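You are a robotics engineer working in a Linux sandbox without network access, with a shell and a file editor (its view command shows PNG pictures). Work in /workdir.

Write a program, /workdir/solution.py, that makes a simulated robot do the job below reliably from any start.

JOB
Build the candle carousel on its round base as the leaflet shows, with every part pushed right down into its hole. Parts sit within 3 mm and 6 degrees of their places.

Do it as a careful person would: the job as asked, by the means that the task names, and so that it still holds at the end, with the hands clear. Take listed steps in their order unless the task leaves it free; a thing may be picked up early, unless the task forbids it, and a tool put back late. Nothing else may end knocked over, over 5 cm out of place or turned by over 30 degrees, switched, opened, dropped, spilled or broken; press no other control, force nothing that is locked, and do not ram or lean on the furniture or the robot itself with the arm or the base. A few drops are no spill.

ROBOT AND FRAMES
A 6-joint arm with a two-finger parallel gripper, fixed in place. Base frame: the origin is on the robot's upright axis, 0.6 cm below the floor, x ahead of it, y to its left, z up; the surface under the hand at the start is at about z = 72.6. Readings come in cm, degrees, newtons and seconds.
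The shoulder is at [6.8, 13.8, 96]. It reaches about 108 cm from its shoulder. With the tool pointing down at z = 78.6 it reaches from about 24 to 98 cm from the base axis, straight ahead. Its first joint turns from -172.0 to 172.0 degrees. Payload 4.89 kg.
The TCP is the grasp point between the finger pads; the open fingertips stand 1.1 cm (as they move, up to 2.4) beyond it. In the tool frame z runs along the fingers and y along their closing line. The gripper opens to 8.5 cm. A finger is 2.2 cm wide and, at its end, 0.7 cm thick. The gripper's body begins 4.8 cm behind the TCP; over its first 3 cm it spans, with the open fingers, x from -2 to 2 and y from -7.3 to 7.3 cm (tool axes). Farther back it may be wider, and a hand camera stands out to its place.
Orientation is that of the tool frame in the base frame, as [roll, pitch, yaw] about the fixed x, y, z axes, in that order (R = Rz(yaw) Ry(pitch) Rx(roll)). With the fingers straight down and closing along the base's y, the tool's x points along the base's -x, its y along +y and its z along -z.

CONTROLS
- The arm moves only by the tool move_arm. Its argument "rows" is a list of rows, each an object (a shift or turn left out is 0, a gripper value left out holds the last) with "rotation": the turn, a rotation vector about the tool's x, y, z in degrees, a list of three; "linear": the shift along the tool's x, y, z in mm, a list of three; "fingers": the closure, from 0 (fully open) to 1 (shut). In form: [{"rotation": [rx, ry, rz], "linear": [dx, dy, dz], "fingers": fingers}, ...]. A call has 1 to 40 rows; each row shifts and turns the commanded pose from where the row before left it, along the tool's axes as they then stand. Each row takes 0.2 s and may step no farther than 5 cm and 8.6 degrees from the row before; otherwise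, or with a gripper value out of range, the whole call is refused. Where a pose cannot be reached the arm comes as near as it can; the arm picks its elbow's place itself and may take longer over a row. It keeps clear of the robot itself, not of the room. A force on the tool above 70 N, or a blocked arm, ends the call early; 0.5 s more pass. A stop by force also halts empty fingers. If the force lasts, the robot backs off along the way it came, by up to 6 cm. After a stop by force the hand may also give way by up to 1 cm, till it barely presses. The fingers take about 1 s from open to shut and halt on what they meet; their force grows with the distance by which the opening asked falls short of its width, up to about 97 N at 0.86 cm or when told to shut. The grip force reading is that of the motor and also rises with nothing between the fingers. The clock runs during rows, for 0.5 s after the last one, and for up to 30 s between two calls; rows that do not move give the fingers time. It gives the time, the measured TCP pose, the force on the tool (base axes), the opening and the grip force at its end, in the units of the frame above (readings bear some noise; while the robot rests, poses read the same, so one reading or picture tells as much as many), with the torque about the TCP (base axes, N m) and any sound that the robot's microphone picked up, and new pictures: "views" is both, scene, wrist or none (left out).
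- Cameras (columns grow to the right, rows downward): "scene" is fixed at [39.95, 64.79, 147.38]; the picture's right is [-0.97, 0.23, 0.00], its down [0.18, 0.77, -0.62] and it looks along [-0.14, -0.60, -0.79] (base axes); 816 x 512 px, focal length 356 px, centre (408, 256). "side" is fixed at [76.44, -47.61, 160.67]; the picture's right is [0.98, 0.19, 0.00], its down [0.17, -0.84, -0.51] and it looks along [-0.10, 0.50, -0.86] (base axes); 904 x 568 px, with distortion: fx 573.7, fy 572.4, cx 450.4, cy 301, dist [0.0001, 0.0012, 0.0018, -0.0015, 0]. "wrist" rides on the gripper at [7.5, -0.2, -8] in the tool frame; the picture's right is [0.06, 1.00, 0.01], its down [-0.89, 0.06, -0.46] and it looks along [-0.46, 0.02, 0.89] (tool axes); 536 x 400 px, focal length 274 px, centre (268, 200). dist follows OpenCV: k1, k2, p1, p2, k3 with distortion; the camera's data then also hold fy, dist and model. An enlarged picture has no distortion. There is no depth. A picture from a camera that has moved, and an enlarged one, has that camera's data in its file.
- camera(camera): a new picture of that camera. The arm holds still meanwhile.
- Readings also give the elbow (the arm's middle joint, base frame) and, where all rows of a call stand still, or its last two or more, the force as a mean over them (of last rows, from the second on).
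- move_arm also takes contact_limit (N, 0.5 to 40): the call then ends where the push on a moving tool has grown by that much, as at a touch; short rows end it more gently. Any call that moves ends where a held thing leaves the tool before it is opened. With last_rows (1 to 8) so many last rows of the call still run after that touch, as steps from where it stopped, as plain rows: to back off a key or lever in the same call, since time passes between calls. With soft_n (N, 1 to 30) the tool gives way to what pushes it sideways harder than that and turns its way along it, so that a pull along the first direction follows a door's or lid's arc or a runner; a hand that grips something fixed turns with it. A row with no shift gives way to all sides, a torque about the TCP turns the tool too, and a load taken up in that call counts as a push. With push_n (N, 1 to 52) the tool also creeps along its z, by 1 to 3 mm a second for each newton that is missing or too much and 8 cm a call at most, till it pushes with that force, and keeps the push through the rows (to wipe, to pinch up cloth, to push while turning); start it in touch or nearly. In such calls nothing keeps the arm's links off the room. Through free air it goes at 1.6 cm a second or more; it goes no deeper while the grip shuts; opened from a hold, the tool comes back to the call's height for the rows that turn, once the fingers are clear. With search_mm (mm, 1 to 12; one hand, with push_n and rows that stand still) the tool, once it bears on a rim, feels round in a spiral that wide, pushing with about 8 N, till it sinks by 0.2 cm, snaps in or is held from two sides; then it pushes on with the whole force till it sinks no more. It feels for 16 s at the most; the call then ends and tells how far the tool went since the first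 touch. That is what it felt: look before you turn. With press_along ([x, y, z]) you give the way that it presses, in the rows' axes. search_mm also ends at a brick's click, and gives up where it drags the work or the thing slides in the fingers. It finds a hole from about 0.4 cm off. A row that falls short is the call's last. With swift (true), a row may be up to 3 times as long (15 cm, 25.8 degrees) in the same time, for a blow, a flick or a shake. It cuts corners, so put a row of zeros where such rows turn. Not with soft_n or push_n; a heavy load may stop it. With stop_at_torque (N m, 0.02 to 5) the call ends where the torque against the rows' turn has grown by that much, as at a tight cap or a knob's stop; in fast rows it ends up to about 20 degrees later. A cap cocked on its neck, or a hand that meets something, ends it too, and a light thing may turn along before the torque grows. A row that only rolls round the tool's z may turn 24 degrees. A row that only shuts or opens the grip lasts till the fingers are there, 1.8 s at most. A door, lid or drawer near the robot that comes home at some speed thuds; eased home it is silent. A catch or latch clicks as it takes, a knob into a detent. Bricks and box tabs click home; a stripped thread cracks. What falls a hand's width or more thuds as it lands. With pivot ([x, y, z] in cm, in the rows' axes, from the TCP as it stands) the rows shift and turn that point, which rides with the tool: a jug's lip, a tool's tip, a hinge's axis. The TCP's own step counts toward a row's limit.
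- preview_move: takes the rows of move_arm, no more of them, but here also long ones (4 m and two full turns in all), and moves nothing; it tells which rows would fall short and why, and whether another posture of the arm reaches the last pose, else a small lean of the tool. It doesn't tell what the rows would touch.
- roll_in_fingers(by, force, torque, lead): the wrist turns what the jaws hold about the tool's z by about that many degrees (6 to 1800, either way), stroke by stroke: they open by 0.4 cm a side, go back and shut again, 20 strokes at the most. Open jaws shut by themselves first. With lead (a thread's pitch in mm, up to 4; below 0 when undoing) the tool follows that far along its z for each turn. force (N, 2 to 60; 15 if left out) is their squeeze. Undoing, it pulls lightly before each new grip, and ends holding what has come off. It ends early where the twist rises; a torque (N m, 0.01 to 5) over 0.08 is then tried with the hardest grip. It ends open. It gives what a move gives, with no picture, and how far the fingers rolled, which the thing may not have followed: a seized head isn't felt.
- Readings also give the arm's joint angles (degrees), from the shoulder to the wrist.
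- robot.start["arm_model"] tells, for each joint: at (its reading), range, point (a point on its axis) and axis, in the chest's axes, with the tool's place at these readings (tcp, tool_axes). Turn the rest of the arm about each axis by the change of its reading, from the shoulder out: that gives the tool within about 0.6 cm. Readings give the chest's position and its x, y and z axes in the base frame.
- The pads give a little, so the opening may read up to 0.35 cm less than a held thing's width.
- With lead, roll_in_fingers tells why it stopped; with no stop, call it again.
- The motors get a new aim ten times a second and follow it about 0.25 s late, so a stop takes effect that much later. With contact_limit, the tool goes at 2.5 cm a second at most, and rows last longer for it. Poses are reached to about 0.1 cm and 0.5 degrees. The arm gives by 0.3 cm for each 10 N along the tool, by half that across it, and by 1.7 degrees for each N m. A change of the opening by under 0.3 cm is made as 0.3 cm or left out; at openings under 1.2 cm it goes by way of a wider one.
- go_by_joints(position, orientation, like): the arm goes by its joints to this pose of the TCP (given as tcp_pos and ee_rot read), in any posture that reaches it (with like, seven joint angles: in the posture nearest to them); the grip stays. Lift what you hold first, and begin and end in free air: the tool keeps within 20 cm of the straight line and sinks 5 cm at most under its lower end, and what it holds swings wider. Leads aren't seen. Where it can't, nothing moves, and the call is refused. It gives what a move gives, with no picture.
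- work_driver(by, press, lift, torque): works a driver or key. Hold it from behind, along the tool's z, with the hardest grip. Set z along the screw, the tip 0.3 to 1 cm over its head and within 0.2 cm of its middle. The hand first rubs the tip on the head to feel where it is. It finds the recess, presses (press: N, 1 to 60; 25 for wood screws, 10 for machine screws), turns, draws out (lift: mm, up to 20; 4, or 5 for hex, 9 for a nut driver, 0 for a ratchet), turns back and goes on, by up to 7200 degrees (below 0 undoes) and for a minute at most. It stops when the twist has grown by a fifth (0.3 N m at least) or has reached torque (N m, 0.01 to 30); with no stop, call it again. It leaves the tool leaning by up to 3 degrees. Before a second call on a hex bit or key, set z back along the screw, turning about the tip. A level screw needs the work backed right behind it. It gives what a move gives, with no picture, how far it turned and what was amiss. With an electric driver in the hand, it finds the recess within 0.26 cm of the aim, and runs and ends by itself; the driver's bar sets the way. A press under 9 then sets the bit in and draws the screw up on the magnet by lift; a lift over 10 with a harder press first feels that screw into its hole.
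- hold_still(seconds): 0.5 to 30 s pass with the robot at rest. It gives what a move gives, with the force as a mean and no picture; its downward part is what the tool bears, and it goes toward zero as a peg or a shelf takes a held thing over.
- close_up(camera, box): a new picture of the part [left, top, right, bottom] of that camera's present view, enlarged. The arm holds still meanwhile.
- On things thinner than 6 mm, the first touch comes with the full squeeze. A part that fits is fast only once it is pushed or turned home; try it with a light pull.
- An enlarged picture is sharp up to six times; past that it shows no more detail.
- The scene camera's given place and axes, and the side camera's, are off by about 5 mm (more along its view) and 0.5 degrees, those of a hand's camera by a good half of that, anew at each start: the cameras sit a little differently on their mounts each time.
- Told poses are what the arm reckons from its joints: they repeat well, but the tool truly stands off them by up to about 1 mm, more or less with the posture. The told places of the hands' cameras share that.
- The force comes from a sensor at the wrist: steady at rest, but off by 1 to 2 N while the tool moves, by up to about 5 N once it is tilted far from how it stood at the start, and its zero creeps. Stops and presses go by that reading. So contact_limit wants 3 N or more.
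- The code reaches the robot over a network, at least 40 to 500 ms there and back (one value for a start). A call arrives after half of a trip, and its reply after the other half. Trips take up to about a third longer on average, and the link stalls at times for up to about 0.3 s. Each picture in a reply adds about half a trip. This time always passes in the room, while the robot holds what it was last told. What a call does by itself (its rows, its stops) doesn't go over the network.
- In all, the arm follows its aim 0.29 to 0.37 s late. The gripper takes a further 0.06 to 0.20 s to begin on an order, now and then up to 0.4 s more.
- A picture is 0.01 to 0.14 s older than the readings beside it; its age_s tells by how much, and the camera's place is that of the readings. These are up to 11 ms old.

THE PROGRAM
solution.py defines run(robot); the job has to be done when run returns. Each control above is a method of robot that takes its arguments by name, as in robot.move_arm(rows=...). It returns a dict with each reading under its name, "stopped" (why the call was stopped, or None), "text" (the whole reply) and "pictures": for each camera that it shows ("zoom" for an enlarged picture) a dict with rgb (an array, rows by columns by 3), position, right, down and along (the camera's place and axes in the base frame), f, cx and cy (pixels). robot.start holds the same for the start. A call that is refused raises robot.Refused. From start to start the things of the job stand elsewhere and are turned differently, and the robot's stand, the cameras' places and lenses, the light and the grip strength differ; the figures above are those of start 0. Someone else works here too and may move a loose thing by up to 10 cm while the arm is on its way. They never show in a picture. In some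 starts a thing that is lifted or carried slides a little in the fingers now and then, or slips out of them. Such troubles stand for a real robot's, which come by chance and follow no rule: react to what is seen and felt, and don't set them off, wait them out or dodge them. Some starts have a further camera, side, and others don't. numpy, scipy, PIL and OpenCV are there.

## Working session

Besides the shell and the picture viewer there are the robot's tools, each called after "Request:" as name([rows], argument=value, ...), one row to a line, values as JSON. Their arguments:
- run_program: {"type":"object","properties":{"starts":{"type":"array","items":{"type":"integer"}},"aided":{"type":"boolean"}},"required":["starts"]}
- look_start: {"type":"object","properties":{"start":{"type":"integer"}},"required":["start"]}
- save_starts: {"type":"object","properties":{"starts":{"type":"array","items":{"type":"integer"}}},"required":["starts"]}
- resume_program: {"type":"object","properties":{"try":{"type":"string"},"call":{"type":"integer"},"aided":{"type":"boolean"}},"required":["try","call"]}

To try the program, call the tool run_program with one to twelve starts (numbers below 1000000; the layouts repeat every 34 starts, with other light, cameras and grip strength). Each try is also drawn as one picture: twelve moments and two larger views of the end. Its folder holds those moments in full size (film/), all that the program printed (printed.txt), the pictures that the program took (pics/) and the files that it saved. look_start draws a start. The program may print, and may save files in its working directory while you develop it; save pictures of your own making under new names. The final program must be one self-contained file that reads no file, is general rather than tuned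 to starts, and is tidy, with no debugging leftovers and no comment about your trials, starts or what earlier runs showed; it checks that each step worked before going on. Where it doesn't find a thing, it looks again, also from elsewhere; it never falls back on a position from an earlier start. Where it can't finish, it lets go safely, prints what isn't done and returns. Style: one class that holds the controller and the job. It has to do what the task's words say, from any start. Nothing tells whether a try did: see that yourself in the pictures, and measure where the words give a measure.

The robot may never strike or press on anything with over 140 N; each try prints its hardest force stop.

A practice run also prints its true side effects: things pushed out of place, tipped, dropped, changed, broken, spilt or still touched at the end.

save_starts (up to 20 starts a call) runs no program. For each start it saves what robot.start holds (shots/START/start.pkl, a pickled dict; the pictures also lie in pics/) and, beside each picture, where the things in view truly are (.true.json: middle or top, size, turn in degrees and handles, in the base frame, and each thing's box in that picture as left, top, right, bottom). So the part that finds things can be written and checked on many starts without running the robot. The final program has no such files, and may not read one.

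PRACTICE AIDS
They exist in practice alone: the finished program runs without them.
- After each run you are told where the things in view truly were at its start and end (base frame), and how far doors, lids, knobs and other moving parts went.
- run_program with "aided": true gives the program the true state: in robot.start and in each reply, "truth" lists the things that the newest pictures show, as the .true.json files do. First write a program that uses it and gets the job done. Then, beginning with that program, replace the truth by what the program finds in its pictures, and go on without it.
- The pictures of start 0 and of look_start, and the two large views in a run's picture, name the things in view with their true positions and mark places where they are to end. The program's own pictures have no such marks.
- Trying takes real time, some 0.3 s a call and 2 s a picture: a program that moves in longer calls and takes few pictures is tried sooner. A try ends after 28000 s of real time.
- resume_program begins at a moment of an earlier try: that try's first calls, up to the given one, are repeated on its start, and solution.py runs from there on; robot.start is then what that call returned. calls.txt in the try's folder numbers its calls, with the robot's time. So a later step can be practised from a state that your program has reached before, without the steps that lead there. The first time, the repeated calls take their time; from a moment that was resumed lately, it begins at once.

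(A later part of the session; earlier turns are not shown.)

View /tmp/e2.png

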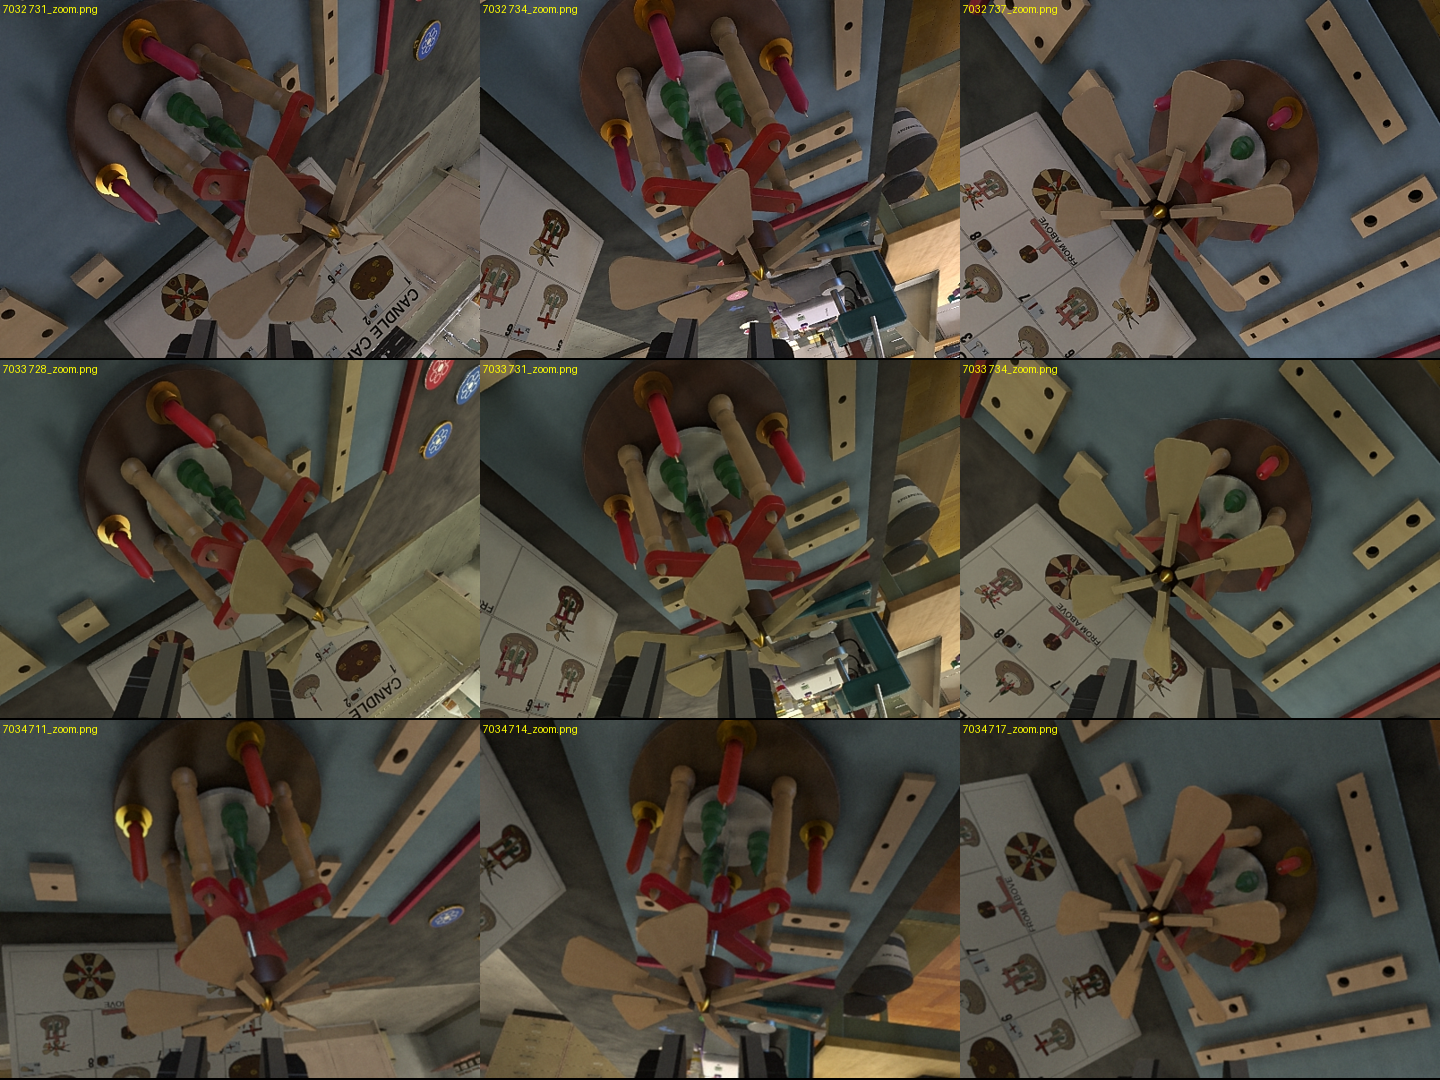

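View /tmp/e3.png

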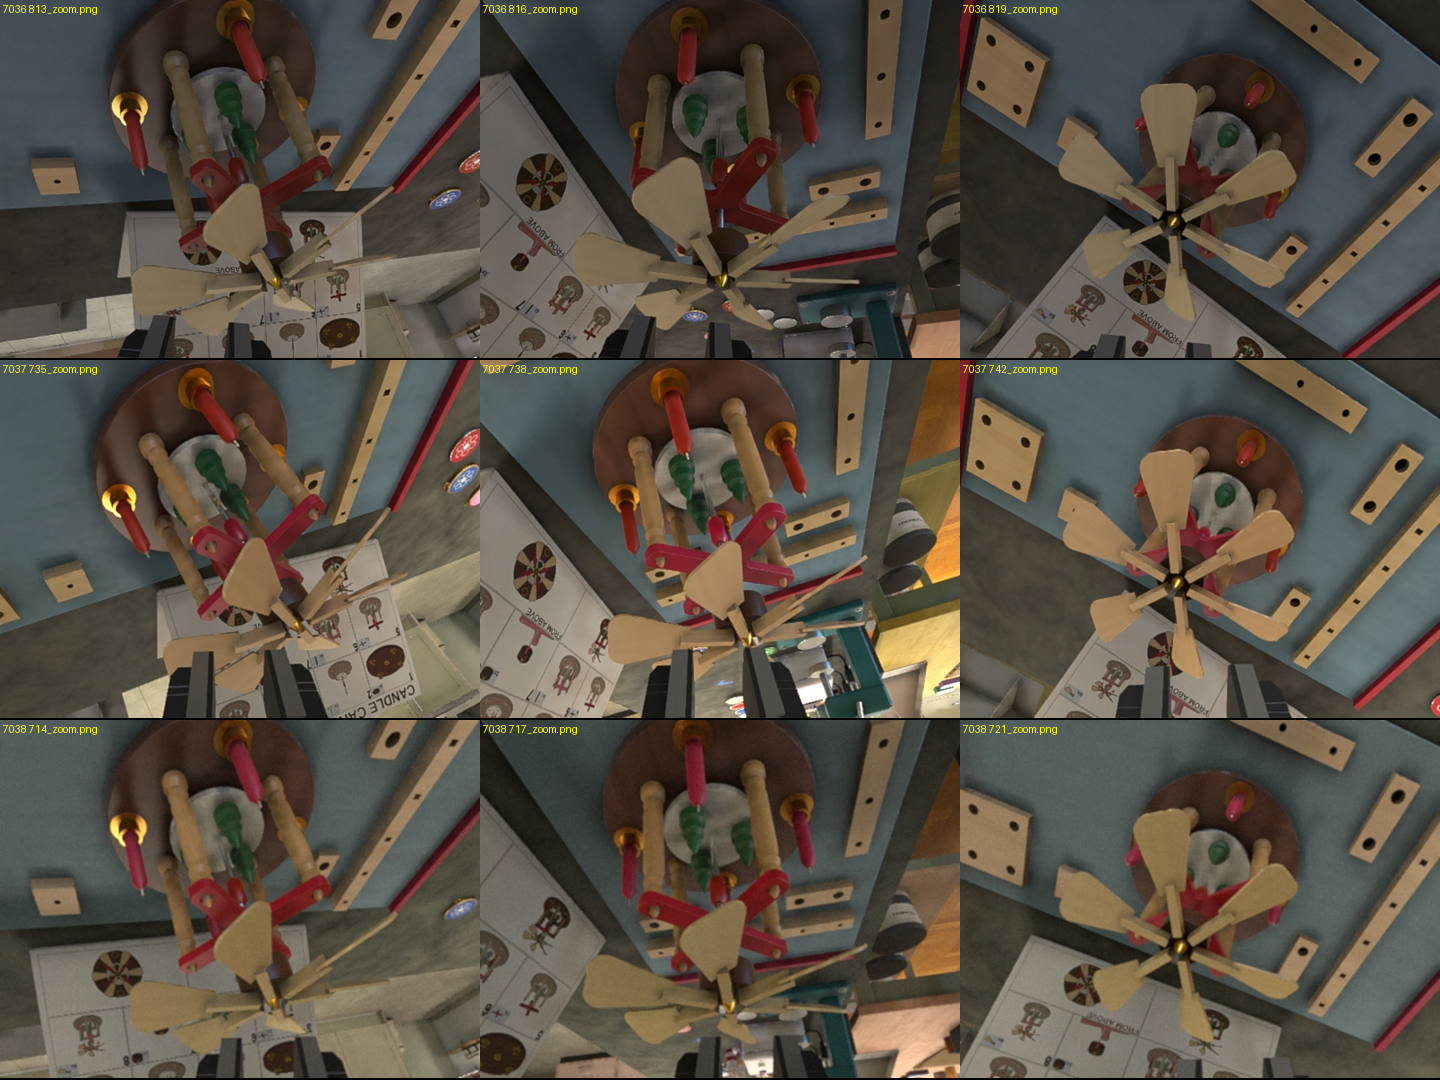

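Request:
run_program(starts=[8025,8026,8028,8029,8031,8033,8035,8037,8042,8046], aided=false)

```text
start 8025: the program ran to its end; ended at 1373 s after 786 calls; force stops 0; side effects: none; picture: runs/053_start8025/film.png
truly, at the start (base frame, cm): carousel turntable middle [80.9, 5.2, 82.8], turned -173.0 degrees; small turned tree middle [48.5, 1.0, 75.7], turned -1.0 degrees; small turned tree middle [34.8, 14.4, 74.9], turned 172.0 degrees; small turned tree middle [54.2, 3.0, 75.7], turned -124.0 degrees; turned pillar middle [81.7, -4.7, 80.8], turned 71.0 degrees; turned pillar middle [86.6, -1.1, 80.8], turned 2.0 degrees; turned pillar middle [84.8, -9.1, 80.8], turned 74.0 degrees; turned pillar middle [89.8, -5.5, 80.8], turned -88.0 degrees; carousel cross middle [70.0, -13.3, 73.3], turned 94.0 degrees; thin candle middle [41.3, 16.8, 76.7], turned 119.0 degrees; thin candle middle [45.6, 20.0, 76.7], turned -46.0 degrees; thin candle middle [58.2, 29.1, 76.7], turned -177.0 degrees; thin candle middle [62.5, 32.2, 76.7], turned 168.0 degrees; vane hub middle [57.5, -3.5, 74.8], turned 110.0 degrees; wooden vane middle [34.0, 25.2, 75.0], turned 126.0 degrees; wooden vane middle [38.6, 28.5, 75.0], turned 126.0 degrees
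truly, at the end (base frame, cm): carousel turntable middle [62.8, 12.9, 83.4], turned 64.0 degrees; small turned tree middle [62.6, 16.0, 78.0], turned 170.0 degrees; small turned tree middle [60.2, 11.2, 78.0], turned -32.0 degrees; small turned tree middle [65.5, 11.5, 78.0], turned -63.0 degrees; turned pillar middle [56.2, 14.0, 80.8], turned 93.0 degrees; turned pillar middle [69.2, 11.9, 80.8], turned -24.0 degrees; turned pillar middle [61.7, 6.4, 80.8], turned 16.0 degrees; turned pillar middle [63.8, 19.5, 80.8], turned -107.0 degrees; carousel cross middle [62.8, 13.0, 87.4], turned 81.0 degrees; thin candle middle [67.8, 5.9, 78.4], turned -9.0 degrees; thin candle middle [55.6, 7.8, 78.4], turned 114.0 degrees; thin candle middle [69.8, 18.1, 78.4], turned 170.0 degrees; thin candle middle [57.6, 20.0, 78.4], turned -144.0 degrees; vane hub middle [62.7, 13.0, 93.5], turned 124.0 degrees; wooden vane middle [60.1, 7.5, 94.0], turned -116.0 degrees; wooden vane middle [59.2, 18.0, 93.9], turned 124.0 degrees
there is no clear way to the turntable
The carousel is built.

start 8026: the program ran to its end; ended at 1359 s after 816 calls; force stops 0; side effects: none; picture: runs/053_start8026/film.png
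truly, at the start (base frame, cm): carousel turntable middle [78.9, 28.3, 83.2], turned -38.0 degrees; small turned tree middle [32.2, 23.0, 75.0], turned 150.0 degrees; small turned tree middle [45.7, 16.2, 75.9], turned 162.0 degrees; small turned tree middle [52.0, 14.7, 76.2], turned -38.0 degrees; turned pillar middle [82.6, 18.7, 81.1], turned 103.0 degrees; turned pillar middle [86.5, 23.7, 81.1], turned 47.0 degrees; turned pillar middle [87.0, 15.4, 81.1], turned -112.0 degrees; turned pillar middle [90.8, 20.3, 81.1], turned -131.0 degrees; carousel cross middle [72.4, 4.9, 73.3], turned 40.0 degrees; thin candle middle [36.5, 28.5, 76.8], turned 41.0 degrees; thin candle middle [39.9, 32.8, 76.8], turned 28.0 degrees; thin candle middle [51.5, 43.7, 76.8], turned -98.0 degrees; thin candle middle [50.2, 50.0, 76.8], turned 86.0 degrees; vane hub middle [59.7, 9.4, 74.9], turned -100.0 degrees; wooden vane middle [26.9, 34.7, 75.1], turned 142.0 degrees; wooden vane middle [30.5, 39.2, 75.1], turned 142.0 degrees
truly, at the end (base frame, cm): carousel turntable middle [58.8, 30.8, 83.8], turned -35.0 degrees; small turned tree middle [56.9, 28.1, 78.2], turned -49.0 degrees; small turned tree middle [57.4, 33.6, 78.2], turned -140.0 degrees; small turned tree middle [61.9, 30.5, 78.2], turned -8.0 degrees; turned pillar middle [59.6, 24.0, 81.1], turned 138.0 degrees; turned pillar middle [58.0, 37.5, 81.1], turned 45.0 degrees; turned pillar middle [65.6, 31.6, 81.1], turned -69.0 degrees; turned pillar middle [52.1, 30.0, 81.1], turned -157.0 degrees; carousel cross middle [58.8, 30.8, 88.0], turned 97.0 degrees; thin candle middle [53.3, 23.7, 78.7], turned -45.0 degrees; thin candle middle [51.7, 36.3, 78.6], turned -131.0 degrees; thin candle middle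 [64.3, 37.9, 78.7], turned 139.0 degrees; thin candle middle [65.9, 25.3, 78.7], turned 115.0 degrees; vane hub middle [58.7, 30.7, 94.1], turned -96.0 degrees; wooden vane middle [58.1, 24.5, 94.6], turned -96.0 degrees; wooden vane middle [53.7, 34.4, 94.7], turned 144.0 degrees
the turntable slipped out of the fingers
The carousel is built.

start 8028: the program ran to its end; ended at 1428 s after 788 calls; force stops 0; side effects: none; picture: runs/053_start8028/film.png
truly, at the start (base frame, cm): carousel turntable middle [77.4, 45.6, 82.2], turned 104.0 degrees; small turned tree middle [40.0, 53.6, 75.1], turned -84.0 degrees; small turned tree middle [63.8, 61.8, 75.1], turned -51.0 degrees; small turned tree middle [39.0, 34.4, 74.2], turned 72.0 degrees; turned pillar middle [80.9, 36.3, 80.2], turned -83.0 degrees; turned pillar middle [84.7, 41.1, 80.2], turned 108.0 degrees; turned pillar middle [85.1, 32.9, 80.2], turned -164.0 degrees; turned pillar middle [88.9, 37.8, 80.2], turned 140.0 degrees; carousel cross middle [70.0, 22.7, 72.6], turned 19.0 degrees; thin candle middle [34.4, 43.8, 76.0], turned 147.0 degrees; thin candle middle [39.2, 50.2, 76.0], turned -126.0 degrees; thin candle middle [48.9, 62.5, 76.0], turned 158.0 degrees; thin candle middle [52.2, 66.7, 76.0], turned -137.0 degrees; vane hub middle [59.1, 27.7, 74.2], turned 133.0 degrees; wooden vane middle [29.9, 41.8, 72.5], turned 112.0 degrees; wooden vane middle [22.6, 58.9, 73.9], turned -17.0 degrees
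truly, at the end (base frame, cm): carousel turntable middle [57.7, 48.1, 82.8], turned -159.0 degrees; small turned tree middle [56.5, 51.1, 77.3], turned -72.0 degrees; small turned tree middle [60.7, 47.7, 77.3], turned -23.0 degrees; small turned tree middle [55.7, 45.7, 77.3], turned 156.0 degrees; turned pillar middle [51.1, 47.4, 80.2], turned -86.0 degrees; turned pillar middle [56.8, 54.7, 80.2], turned 97.0 degrees; turned pillar middle [64.3, 48.9, 80.2], turned -129.0 degrees; turned pillar middle [58.5, 41.5, 80.2], turned -12.0 degrees; carousel cross middle [57.7, 48.2, 86.8], turned 97.0 degrees; thin candle middle [64.5, 42.7, 77.8], turned 111.0 degrees; thin candle middle [52.3, 41.2, 77.8], turned 169.0 degrees; thin candle middle [63.2, 55.0, 77.8], turned -19.0 degrees; thin candle middle [50.8, 53.6, 77.8], turned -141.0 degrees; vane hub middle [57.6, 48.1, 92.9], turned 140.0 degrees; wooden vane middle [51.9, 46.0, 93.4], turned -160.0 degrees; wooden vane middle [62.3, 44.2, 93.4], turned -40.0 degrees
the cross slipped out of the fingers
The carousel is built.

start 8029: the program ran to its end; ended at 1288 s after 709 calls; force stops 0; side effects: none; picture: runs/053_start8029/film.png
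truly, at the start (base frame, cm): carousel turntable middle [78.7, 49.8, 84.0], turned 86.0 degrees; small turned tree middle [46.3, 56.7, 76.7], turned -95.0 degrees; small turned tree middle [42.5, 36.1, 75.8], turned -44.0 degrees; small turned tree middle [53.5, 27.7, 75.8], turned 15.0 degrees; turned pillar middle [82.7, 40.3, 82.0], turned 22.0 degrees; turned pillar middle [86.4, 45.4, 82.0], turned -46.0 degrees; turned pillar middle [87.1, 37.1, 82.0], turned 13.0 degrees; turned pillar middle [90.8, 42.2, 82.0], turned 143.0 degrees; carousel cross middle [74.2, 27.0, 74.2], turned 105.0 degrees; thin candle middle [36.4, 48.5, 77.7], turned 116.0 degrees; thin candle middle [42.3, 52.2, 77.7], turned -168.0 degrees; thin candle middle [49.0, 65.8, 77.7], turned 80.0 degrees; thin candle middle [52.2, 70.3, 77.7], turned 82.0 degrees; vane hub middle [59.0, 33.5, 75.8], turned 122.0 degrees; wooden vane middle [36.8, 40.8, 73.9], turned -29.0 degrees; wooden vane middle [28.6, 55.7, 74.4], turned 48.0 degrees
truly, at the end (base frame, cm): carousel turntable middle [58.5, 51.6, 84.6], turned 83.0 degrees; small turned tree middle [61.7, 51.2, 79.0], turned -115.0 degrees; small turned tree middle [56.6, 49.0, 79.0], turned 65.0 degrees; small turned tree middle [57.3, 54.5, 79.0], turned -96.0 degrees; turned pillar middle [57.4, 58.2, 82.0], turned 37.0 degrees; turned pillar middle [65.3, 52.6, 82.0], turned -124.0 degrees; turned pillar middle [51.8, 50.5, 82.0], turned -2.0 degrees; turned pillar middle [59.6, 44.9, 82.0], turned -165.0 degrees; carousel cross middle [58.5, 51.6, 88.8], turned 99.0 degrees; thin candle middle [65.7, 46.3, 79.5], turned 78.0 degrees; thin candle middle [51.3, 56.8, 79.5], turned -167.0 degrees; thin candle middle [63.8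, 58.8, 79.5], turned 49.0 degrees; thin candle middle [53.3, 44.3, 79.5], turned -19.0 degrees; vane hub middle [58.5, 51.6, 94.9], turned 142.0 degrees; wooden vane middle [52.7, 49.2, 95.5], turned -158.0 degrees; wooden vane middle [57.6, 45.4, 95.5], turned -98.0 degrees
The carousel is built.

start 8031: the program ran to its end; ended at 1299 s after 682 calls; force stops 0; side effects: none; picture: runs/053_start8031/film.png
truly, at the start (base frame, cm): carousel turntable middle [75.4, 29.8, 82.5], turned -40.0 degrees; small turned tree middle [22.5, 32.3, 74.7], turned 165.0 degrees; small turned tree middle [47.1, 11.7, 74.7], turned -150.0 degrees; small turned tree middle [68.4, 45.3, 74.7], turned -60.0 degrees; turned pillar middle [78.5, 20.5, 80.5], turned -40.0 degrees; turned pillar middle [82.4, 25.1, 80.5], turned 48.0 degrees; turned pillar middle [82.5, 17.1, 80.5], turned 25.0 degrees; turned pillar middle [86.4, 21.7, 80.5], turned 80.0 degrees; carousel cross middle [68.5, 7.6, 73.1], turned -177.0 degrees; thin candle middle [34.7, 31.6, 76.4], turned -108.0 degrees; thin candle middle [38.1, 35.6, 76.4], turned 10.0 degrees; thin candle middle [46.5, 49.2, 76.4], turned 89.0 degrees; thin candle middle [49.6, 53.2, 76.4], turned 79.0 degrees; vane hub middle [53.7, 13.0, 74.6], turned -115.0 degrees; wooden vane middle [18.0, 41.3, 74.0], turned -17.0 degrees; wooden vane middle [29.4, 42.1, 74.7], turned 140.0 degrees
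truly, at the end (base frame, cm): carousel turntable middle [56.2, 32.9, 83.1], turned -38.0 degrees; small turned tree middle [54.3, 30.5, 77.7], turned -49.0 degrees; small turned tree middle [55.0, 35.7, 77.7], turned -83.0 degrees; small turned tree middle [59.2, 32.5, 77.7], turned -68.0 degrees; turned pillar middle [49.6, 32.4, 80.5], turned -19.0 degrees; turned pillar middle [62.6, 33.5, 80.5], turned 23.0 degrees; turned pillar middle [56.7, 26.4, 80.5], turned -105.0 degrees; turned pillar middle [55.7, 39.4, 80.5], turned 58.0 degrees; carousel cross middle [56.1, 32.9, 87.1], turned -175.0 degrees; thin candle middle [61.7, 39.5, 78.2], turned -118.0 degrees; thin candle middle [50.6, 26.3, 78.2], turned -72.0 degrees; thin candle middle [62.7, 27.4, 78.2], turned 89.0 degrees; thin candle middle [49.6, 38.5, 78.2], turned -121.0 degrees; vane hub middle [56.2, 32.9, 93.0], turned -100.0 degrees; wooden vane middle [50.5, 30.8, 93.5], turned -160.0 degrees; wooden vane middle [55.2, 27.0, 93.5], turned -100.0 degrees
The carousel is built.

start 8033: the program ran to its end; ended at 1664 s after 901 calls; force stops 0; side effects: none; picture: runs/053_start8033/film.png
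truly, at the start (base frame, cm): carousel turntable middle [83.2, 32.7, 82.1], turned 104.0 degrees; small turned tree middle [37.2, 59.4, 74.5], turned 13.0 degrees; small turned tree middle [78.3, 43.7, 75.3], turned 146.0 degrees; small turned tree middle [40.2, 35.3, 75.3], turned 88.0 degrees; turned pillar middle [85.9, 23.6, 80.2], turned -123.0 degrees; turned pillar middle [89.8, 27.9, 80.2], turned 146.0 degrees; turned pillar middle [89.6, 20.2, 80.2], turned -173.0 degrees; turned pillar middle [93.5, 24.5, 80.2], turned -172.0 degrees; carousel cross middle [76.4, 12.4, 73.0], turned 168.0 degrees; thin candle middle [45.9, 33.9, 76.2], turned -41.0 degrees; thin candle middle [47.5, 39.8, 76.2], turned 28.0 degrees; thin candle middle [57.5, 50.7, 76.2], turned -142.0 degrees; thin candle middle [62.4, 52.6, 76.2], turned -106.0 degrees; vane hub middle [59.6, 16.6, 74.4], turned -134.0 degrees; wooden vane middle [25.7, 47.3, 73.3], turned 141.0 degrees; wooden vane middle [39.3, 46.4, 74.6], turned 137.0 degrees
truly, at the end (base frame, cm): carousel turntable middle [64.9, 36.5, 82.6], turned 78.0 degrees; small turned tree middle [62.8, 34.3, 77.5], turned -66.0 degrees; small turned tree middle [67.7, 35.9, 77.4], turned -136.0 degrees; small turned tree middle [63.9, 39.4, 77.5], turned 47.0 degrees; turned pillar middle [64.6, 42.8, 80.2], turned 35.0 degrees; turned pillar middle [58.6, 36.3, 80.2], turned 124.0 degrees; turned pillar middle [71.1, 36.7, 80.2], turned -143.0 degrees; turned pillar middle [65.0, 30.2, 80.2], turned 43.0 degrees; carousel cross middle [64.9, 36.5, 87.2], turned -89.0 degrees; thin candle middle [59.2, 30.4, 77.9], turned -1.0 degrees; thin candle middle [70.9, 30.9, 77.9], turned 88.0 degrees; thin candle middle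 [70.4, 42.7, 77.9], turned 28.0 degrees; thin candle middle [58.7, 42.1, 77.9], turned -165.0 degrees; vane hub middle [64.9, 36.5, 92.2], turned -101.0 degrees; wooden vane middle [59.4, 34.7, 92.7], turned -161.0 degrees; wooden vane middle [70.4, 38.5, 92.7], turned 19.0 degrees
the pillar isn't seen in its hole
Not done: a cross stands 8 mm proud

start 8035: the program ran to its end; ended at 1175 s after 660 calls; force stops 0; side effects: none; picture: runs/053_start8035/film.png
truly, at the start (base frame, cm): carousel turntable middle [81.5, 24.4, 83.6], turned 74.0 degrees; small turned tree middle [72.5, 41.4, 76.5], turned -114.0 degrees; small turned tree middle [39.9, 28.4, 76.5], turned 133.0 degrees; small turned tree middle [45.4, 19.9, 76.5], turned 127.0 degrees; turned pillar middle [83.1, 14.4, 81.6], turned -50.0 degrees; turned pillar middle [87.8, 18.4, 81.6], turned -109.0 degrees; turned pillar middle [86.5, 10.3, 81.6], turned -50.0 degrees; turned pillar middle [91.3, 14.3, 81.6], turned 147.0 degrees; carousel cross middle [71.1, 6.2, 74.0], turned -167.0 degrees; thin candle middle [40.8, 33.3, 77.4], turned -61.0 degrees; thin candle middle [47.3, 35.4, 77.4], turned -42.0 degrees; thin candle middle [58.3, 44.2, 77.4], turned -39.0 degrees; thin candle middle [61.1, 50.3, 77.4], turned -150.0 degrees; vane hub middle [60.4, 10.4, 75.5], turned 162.0 degrees; wooden vane middle [30.3, 41.8, 74.7], turned 102.0 degrees; wooden vane middle [37.3, 44.8, 75.7], turned 130.0 degrees
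truly, at the end (base frame, cm): carousel turntable middle [62.7, 30.9, 84.2], turned 70.0 degrees; small turned tree middle [65.7, 29.8, 78.7], turned -90.0 degrees; small turned tree middle [60.3, 28.9, 78.7], turned 51.0 degrees; small turned tree middle [62.2, 33.9, 78.7], turned 167.0 degrees; turned pillar middle [69.3, 30.3, 81.6], turned -54.0 degrees; turned pillar middle [63.3, 37.6, 81.6], turned -117.0 degrees; turned pillar middle [56.0, 31.5, 81.6], turned -51.0 degrees; turned pillar middle [62.2, 24.3, 81.6], turned 25.0 degrees; carousel cross middle [62.7, 30.9, 88.3], turned 175.0 degrees; thin candle middle [68.3, 24.2, 79.2], turned 159.0 degrees; thin candle middle [57.0, 37.6, 79.2], turned -50.0 degrees; thin candle middle [69.4, 36.6, 79.2], turned -96.0 degrees; thin candle middle [55.9, 25.2, 79.2], turned -15.0 degrees; vane hub middle [62.7, 30.9, 94.3], turned -171.0 degrees; wooden vane middle [64.9, 36.6, 94.9], turned 69.0 degrees; wooden vane middle [66.5, 26.1, 94.9], turned -51.0 degrees
The carousel is built.

start 8037: the program ran to its end; ended at 1332 s after 739 calls; force stops 0; side effects: none; picture: runs/053_start8037/film.png
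truly, at the start (base frame, cm): carousel turntable middle [77.2, 44.0, 83.0], turned -37.0 degrees; small turned tree middle [36.0, 35.0, 75.3], turned -52.0 degrees; small turned tree middle [43.3, 31.4, 75.3], turned 121.0 degrees; small turned tree middle [42.6, 50.8, 76.2], turned -163.0 degrees; turned pillar middle [80.8, 35.0, 81.1], turned 13.0 degrees; turned pillar middle [84.3, 39.8, 81.1], turned 4.0 degrees; turned pillar middle [83.6, 29.5, 80.8], turned 139.0 degrees; turned pillar middle [88.5, 36.7, 81.1], turned -153.0 degrees; carousel cross middle [70.1, 21.9, 73.8], turned 169.0 degrees; thin candle middle [39.0, 41.9, 77.1], turned -137.0 degrees; thin candle middle [39.4, 49.4, 77.1], turned 67.0 degrees; thin candle middle [49.4, 59.4, 77.1], turned -90.0 degrees; thin candle middle [52.5, 63.5, 77.1], turned -150.0 degrees; vane hub middle [58.0, 29.0, 75.3], turned -150.0 degrees; wooden vane middle [17.5, 51.1, 73.1], turned 98.0 degrees; wooden vane middle [31.5, 53.2, 75.4], turned 143.0 degrees
truly, at the end (base frame, cm): carousel turntable middle [58.2, 45.7, 83.6], turned 85.0 degrees; small turned tree middle [56.4, 43.3, 78.3], turned 40.0 degrees; small turned tree middle [56.9, 48.4, 78.3], turned 89.0 degrees; small turned tree middle [61.1, 45.5, 78.3], turned -163.0 degrees; turned pillar middle [57.2, 52.0, 81.1], turned 153.0 degrees; turned pillar middle [51.9, 44.7, 81.1], turned 23.0 degrees; turned pillar middle [64.5, 46.7, 81.1], turned -170.0 degrees; turned pillar middle [59.2, 39.5, 81.1], turned -106.0 degrees; carousel cross middle [58.2, 45.8, 87.5], turned -171.0 degrees; thin candle middle [51.4, 50.7, 78.7], turned -125.0 degrees; thin candle middle [65.0, 40.8, 78.7], turned 95.0 degrees; thin candle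 middle [63.1, 52.5, 78.7], turned 79.0 degrees; thin candle middle [53.3, 39.0, 78.7], turned -163.0 degrees; vane hub middle [58.1, 45.7, 93.3], turned -156.0 degrees; wooden vane middle [62.9, 42.2, 93.9], turned -36.0 degrees; wooden vane middle [53.4, 49.2, 93.7], turned 144.0 degrees
The carousel is built.

start 8042: the program ran to its end; ended at 2241 s after 989 calls; force stops 0; side effects: none; picture: runs/053_start8042/film.png
truly, at the start (base frame, cm): carousel turntable middle [73.1, 20.9, 83.9], turned 169.0 degrees; small turned tree middle [29.5, 22.5, 75.8], turned 131.0 degrees; small turned tree middle [47.5, 4.5, 76.7], turned 64.0 degrees; small turned tree middle [43.9, 17.1, 76.7], turned 153.0 degrees; turned pillar middle [75.0, 11.0, 81.9], turned -48.0 degrees; turned pillar middle [79.6, 15.1, 81.9], turned -5.0 degrees; turned pillar middle [78.5, 7.0, 81.9], turned -63.0 degrees; turned pillar middle [83.2, 11.0, 81.9], turned 163.0 degrees; carousel cross middle [61.8, 2.0, 74.2], turned 84.0 degrees; thin candle middle [32.3, 28.6, 77.6], turned -157.0 degrees; thin candle middle [33.6, 32.8, 77.6], turned 23.0 degrees; thin candle middle [48.1, 42.6, 77.6], turned -55.0 degrees; thin candle middle [50.8, 48.3, 77.6], turned 136.0 degrees; vane hub middle [49.4, 9.4, 75.8], turned -68.0 degrees; wooden vane middle [24.2, 36.3, 75.9], turned 132.0 degrees; wooden vane middle [28.5, 40.1, 75.9], turned 132.0 degrees
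truly, at the end (base frame, cm): carousel turntable middle [62.2, 1.0, 76.5], turned 86.0 degrees; small turned tree middle [50.2, 13.7, 74.8], turned 71.0 degrees; small turned tree middle [50.1, 22.8, 76.4], turned 35.0 degrees; small turned tree middle [56.9, 31.2, 76.4], turned 69.0 degrees; turned pillar middle [47.5, 27.2, 81.9], turned 87.0 degrees; turned pillar middle [52.4, 20.3, 81.9], turned 28.0 degrees; turned pillar middle [60.8, 26.5, 81.9], turned -63.0 degrees; turned pillar middle [54.6, 33.5, 81.9], turned -114.0 degrees; carousel cross middle [65.9, 13.1, 75.1], turned -65.0 degrees; thin candle middle [32.3, 28.6, 77.6], turned -157.0 degrees; thin candle middle [33.6, 32.8, 77.6], turned 23.0 degrees; thin candle middle [48.1, 42.6, 77.6], turned -55.0 degrees; thin candle middle [50.8, 48.3, 77.6], turned 136.0 degrees; vane hub middle [49.4, 9.3, 75.8], turned -69.0 degrees; wooden vane middle [24.2, 36.3, 75.9], turned 132.0 degrees; wooden vane middle [28.5, 40.1, 75.9], turned 132.0 degrees
the cross isn't seen in its hole
the turntable isn't where it was
the arm didn't arrive (stopped in row 18: the force on the tool changed by as much as was asked; the commanded pose now lies on the row's line, as far along as the tool got)
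the turntable isn't where it was
the arm didn't arrive (stopped in row 30: the force on the tool changed by as much as was asked; the commanded pose now lies on the row's line, as far along as the tool got)
the turntable isn't where it was
the arm didn't arrive (stopped in row 29: the force on the tool changed by as much as was asked; the commanded pose now lies on the row's line, as far along as the tool got)
the hand met something
the arm didn't arrive (stopped in row 10: the force on the tool changed by as much as was asked; the commanded pose now lies on the row's line, as far along as the tool got)
the cross slipped out of the fingers
the fingers didn't get the turntable
Not done: 1 x turntable not put in, 3 x tree not put in, 1 x pillar not put in, 1 x cross not put in, 4 x candle not put in, 1 x hub not put in, 6 x vane not put in

start 8046: the program ran to its end; ended at 1189 s after 648 calls; force stops 0; side effects: none; picture: runs/053_start8046/film.png
truly, at the start (base frame, cm): carousel turntable middle [84.1, 27.8, 82.8], turned -159.0 degrees; small turned tree middle [34.0, 29.3, 75.0], turned -162.0 degrees; small turned tree middle [53.0, 12.5, 75.0], turned 49.0 degrees; small turned tree middle [46.4, 21.4, 75.8], turned -50.0 degrees; turned pillar middle [87.0, 18.4, 80.9], turned 0.0 degrees; turned pillar middle [91.0, 22.9, 80.9], turned -6.0 degrees; turned pillar middle [92.5, 13.2, 80.9], turned -54.0 degrees; turned pillar middle [94.9, 19.4, 80.9], turned 31.0 degrees; carousel cross middle [77.5, 7.3, 73.4], turned -153.0 degrees; thin candle middle [43.4, 30.8, 76.7], turned 118.0 degrees; thin candle middle [46.9, 34.7, 76.7], turned -50.0 degrees; thin candle middle [59.0, 44.5, 76.7], turned 53.0 degrees; thin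 candle middle [62.0, 48.4, 76.7], turned 138.0 degrees; vane hub middle [64.1, 11.5, 74.9], turned 32.0 degrees; wooden vane middle [34.6, 37.3, 75.1], turned 138.0 degrees; wooden vane middle [30.8, 47.5, 73.3], turned -132.0 degrees
truly, at the end (base frame, cm): carousel turntable middle [64.9, 31.5, 83.4], turned -162.0 degrees; small turned tree middle [62.8, 29.2, 78.0], turned -6.0 degrees; small turned tree middle [63.9, 34.5, 78.0], turned 97.0 degrees; small turned tree middle [67.9, 30.9, 78.0], turned -133.0 degrees; turned pillar middle [64.6, 38.0, 80.9], turned 89.0 degrees; turned pillar middle [58.4, 31.2, 80.9], turned -25.0 degrees; turned pillar middle [71.4, 31.9, 80.9], turned -72.0 degrees; turned pillar middle [65.3, 24.9, 80.9], turned -118.0 degrees; carousel cross middle [65.0, 31.5, 87.4], turned -87.0 degrees; thin candle middle [71.4, 25.8, 78.5], turned -13.0 degrees; thin candle middle [59.1, 25.0, 78.5], turned -78.0 degrees; thin candle middle [70.6, 37.9, 78.5], turned -17.0 degrees; thin candle middle [58.5, 37.3, 78.5], turned 156.0 degrees; vane hub middle [64.9, 31.5, 93.4], turned 20.0 degrees; wooden vane middle [60.3, 35.4, 93.8], turned 140.0 degrees; wooden vane middle [59.2, 29.4, 93.9], turned -160.0 degrees
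The carousel is built.
```

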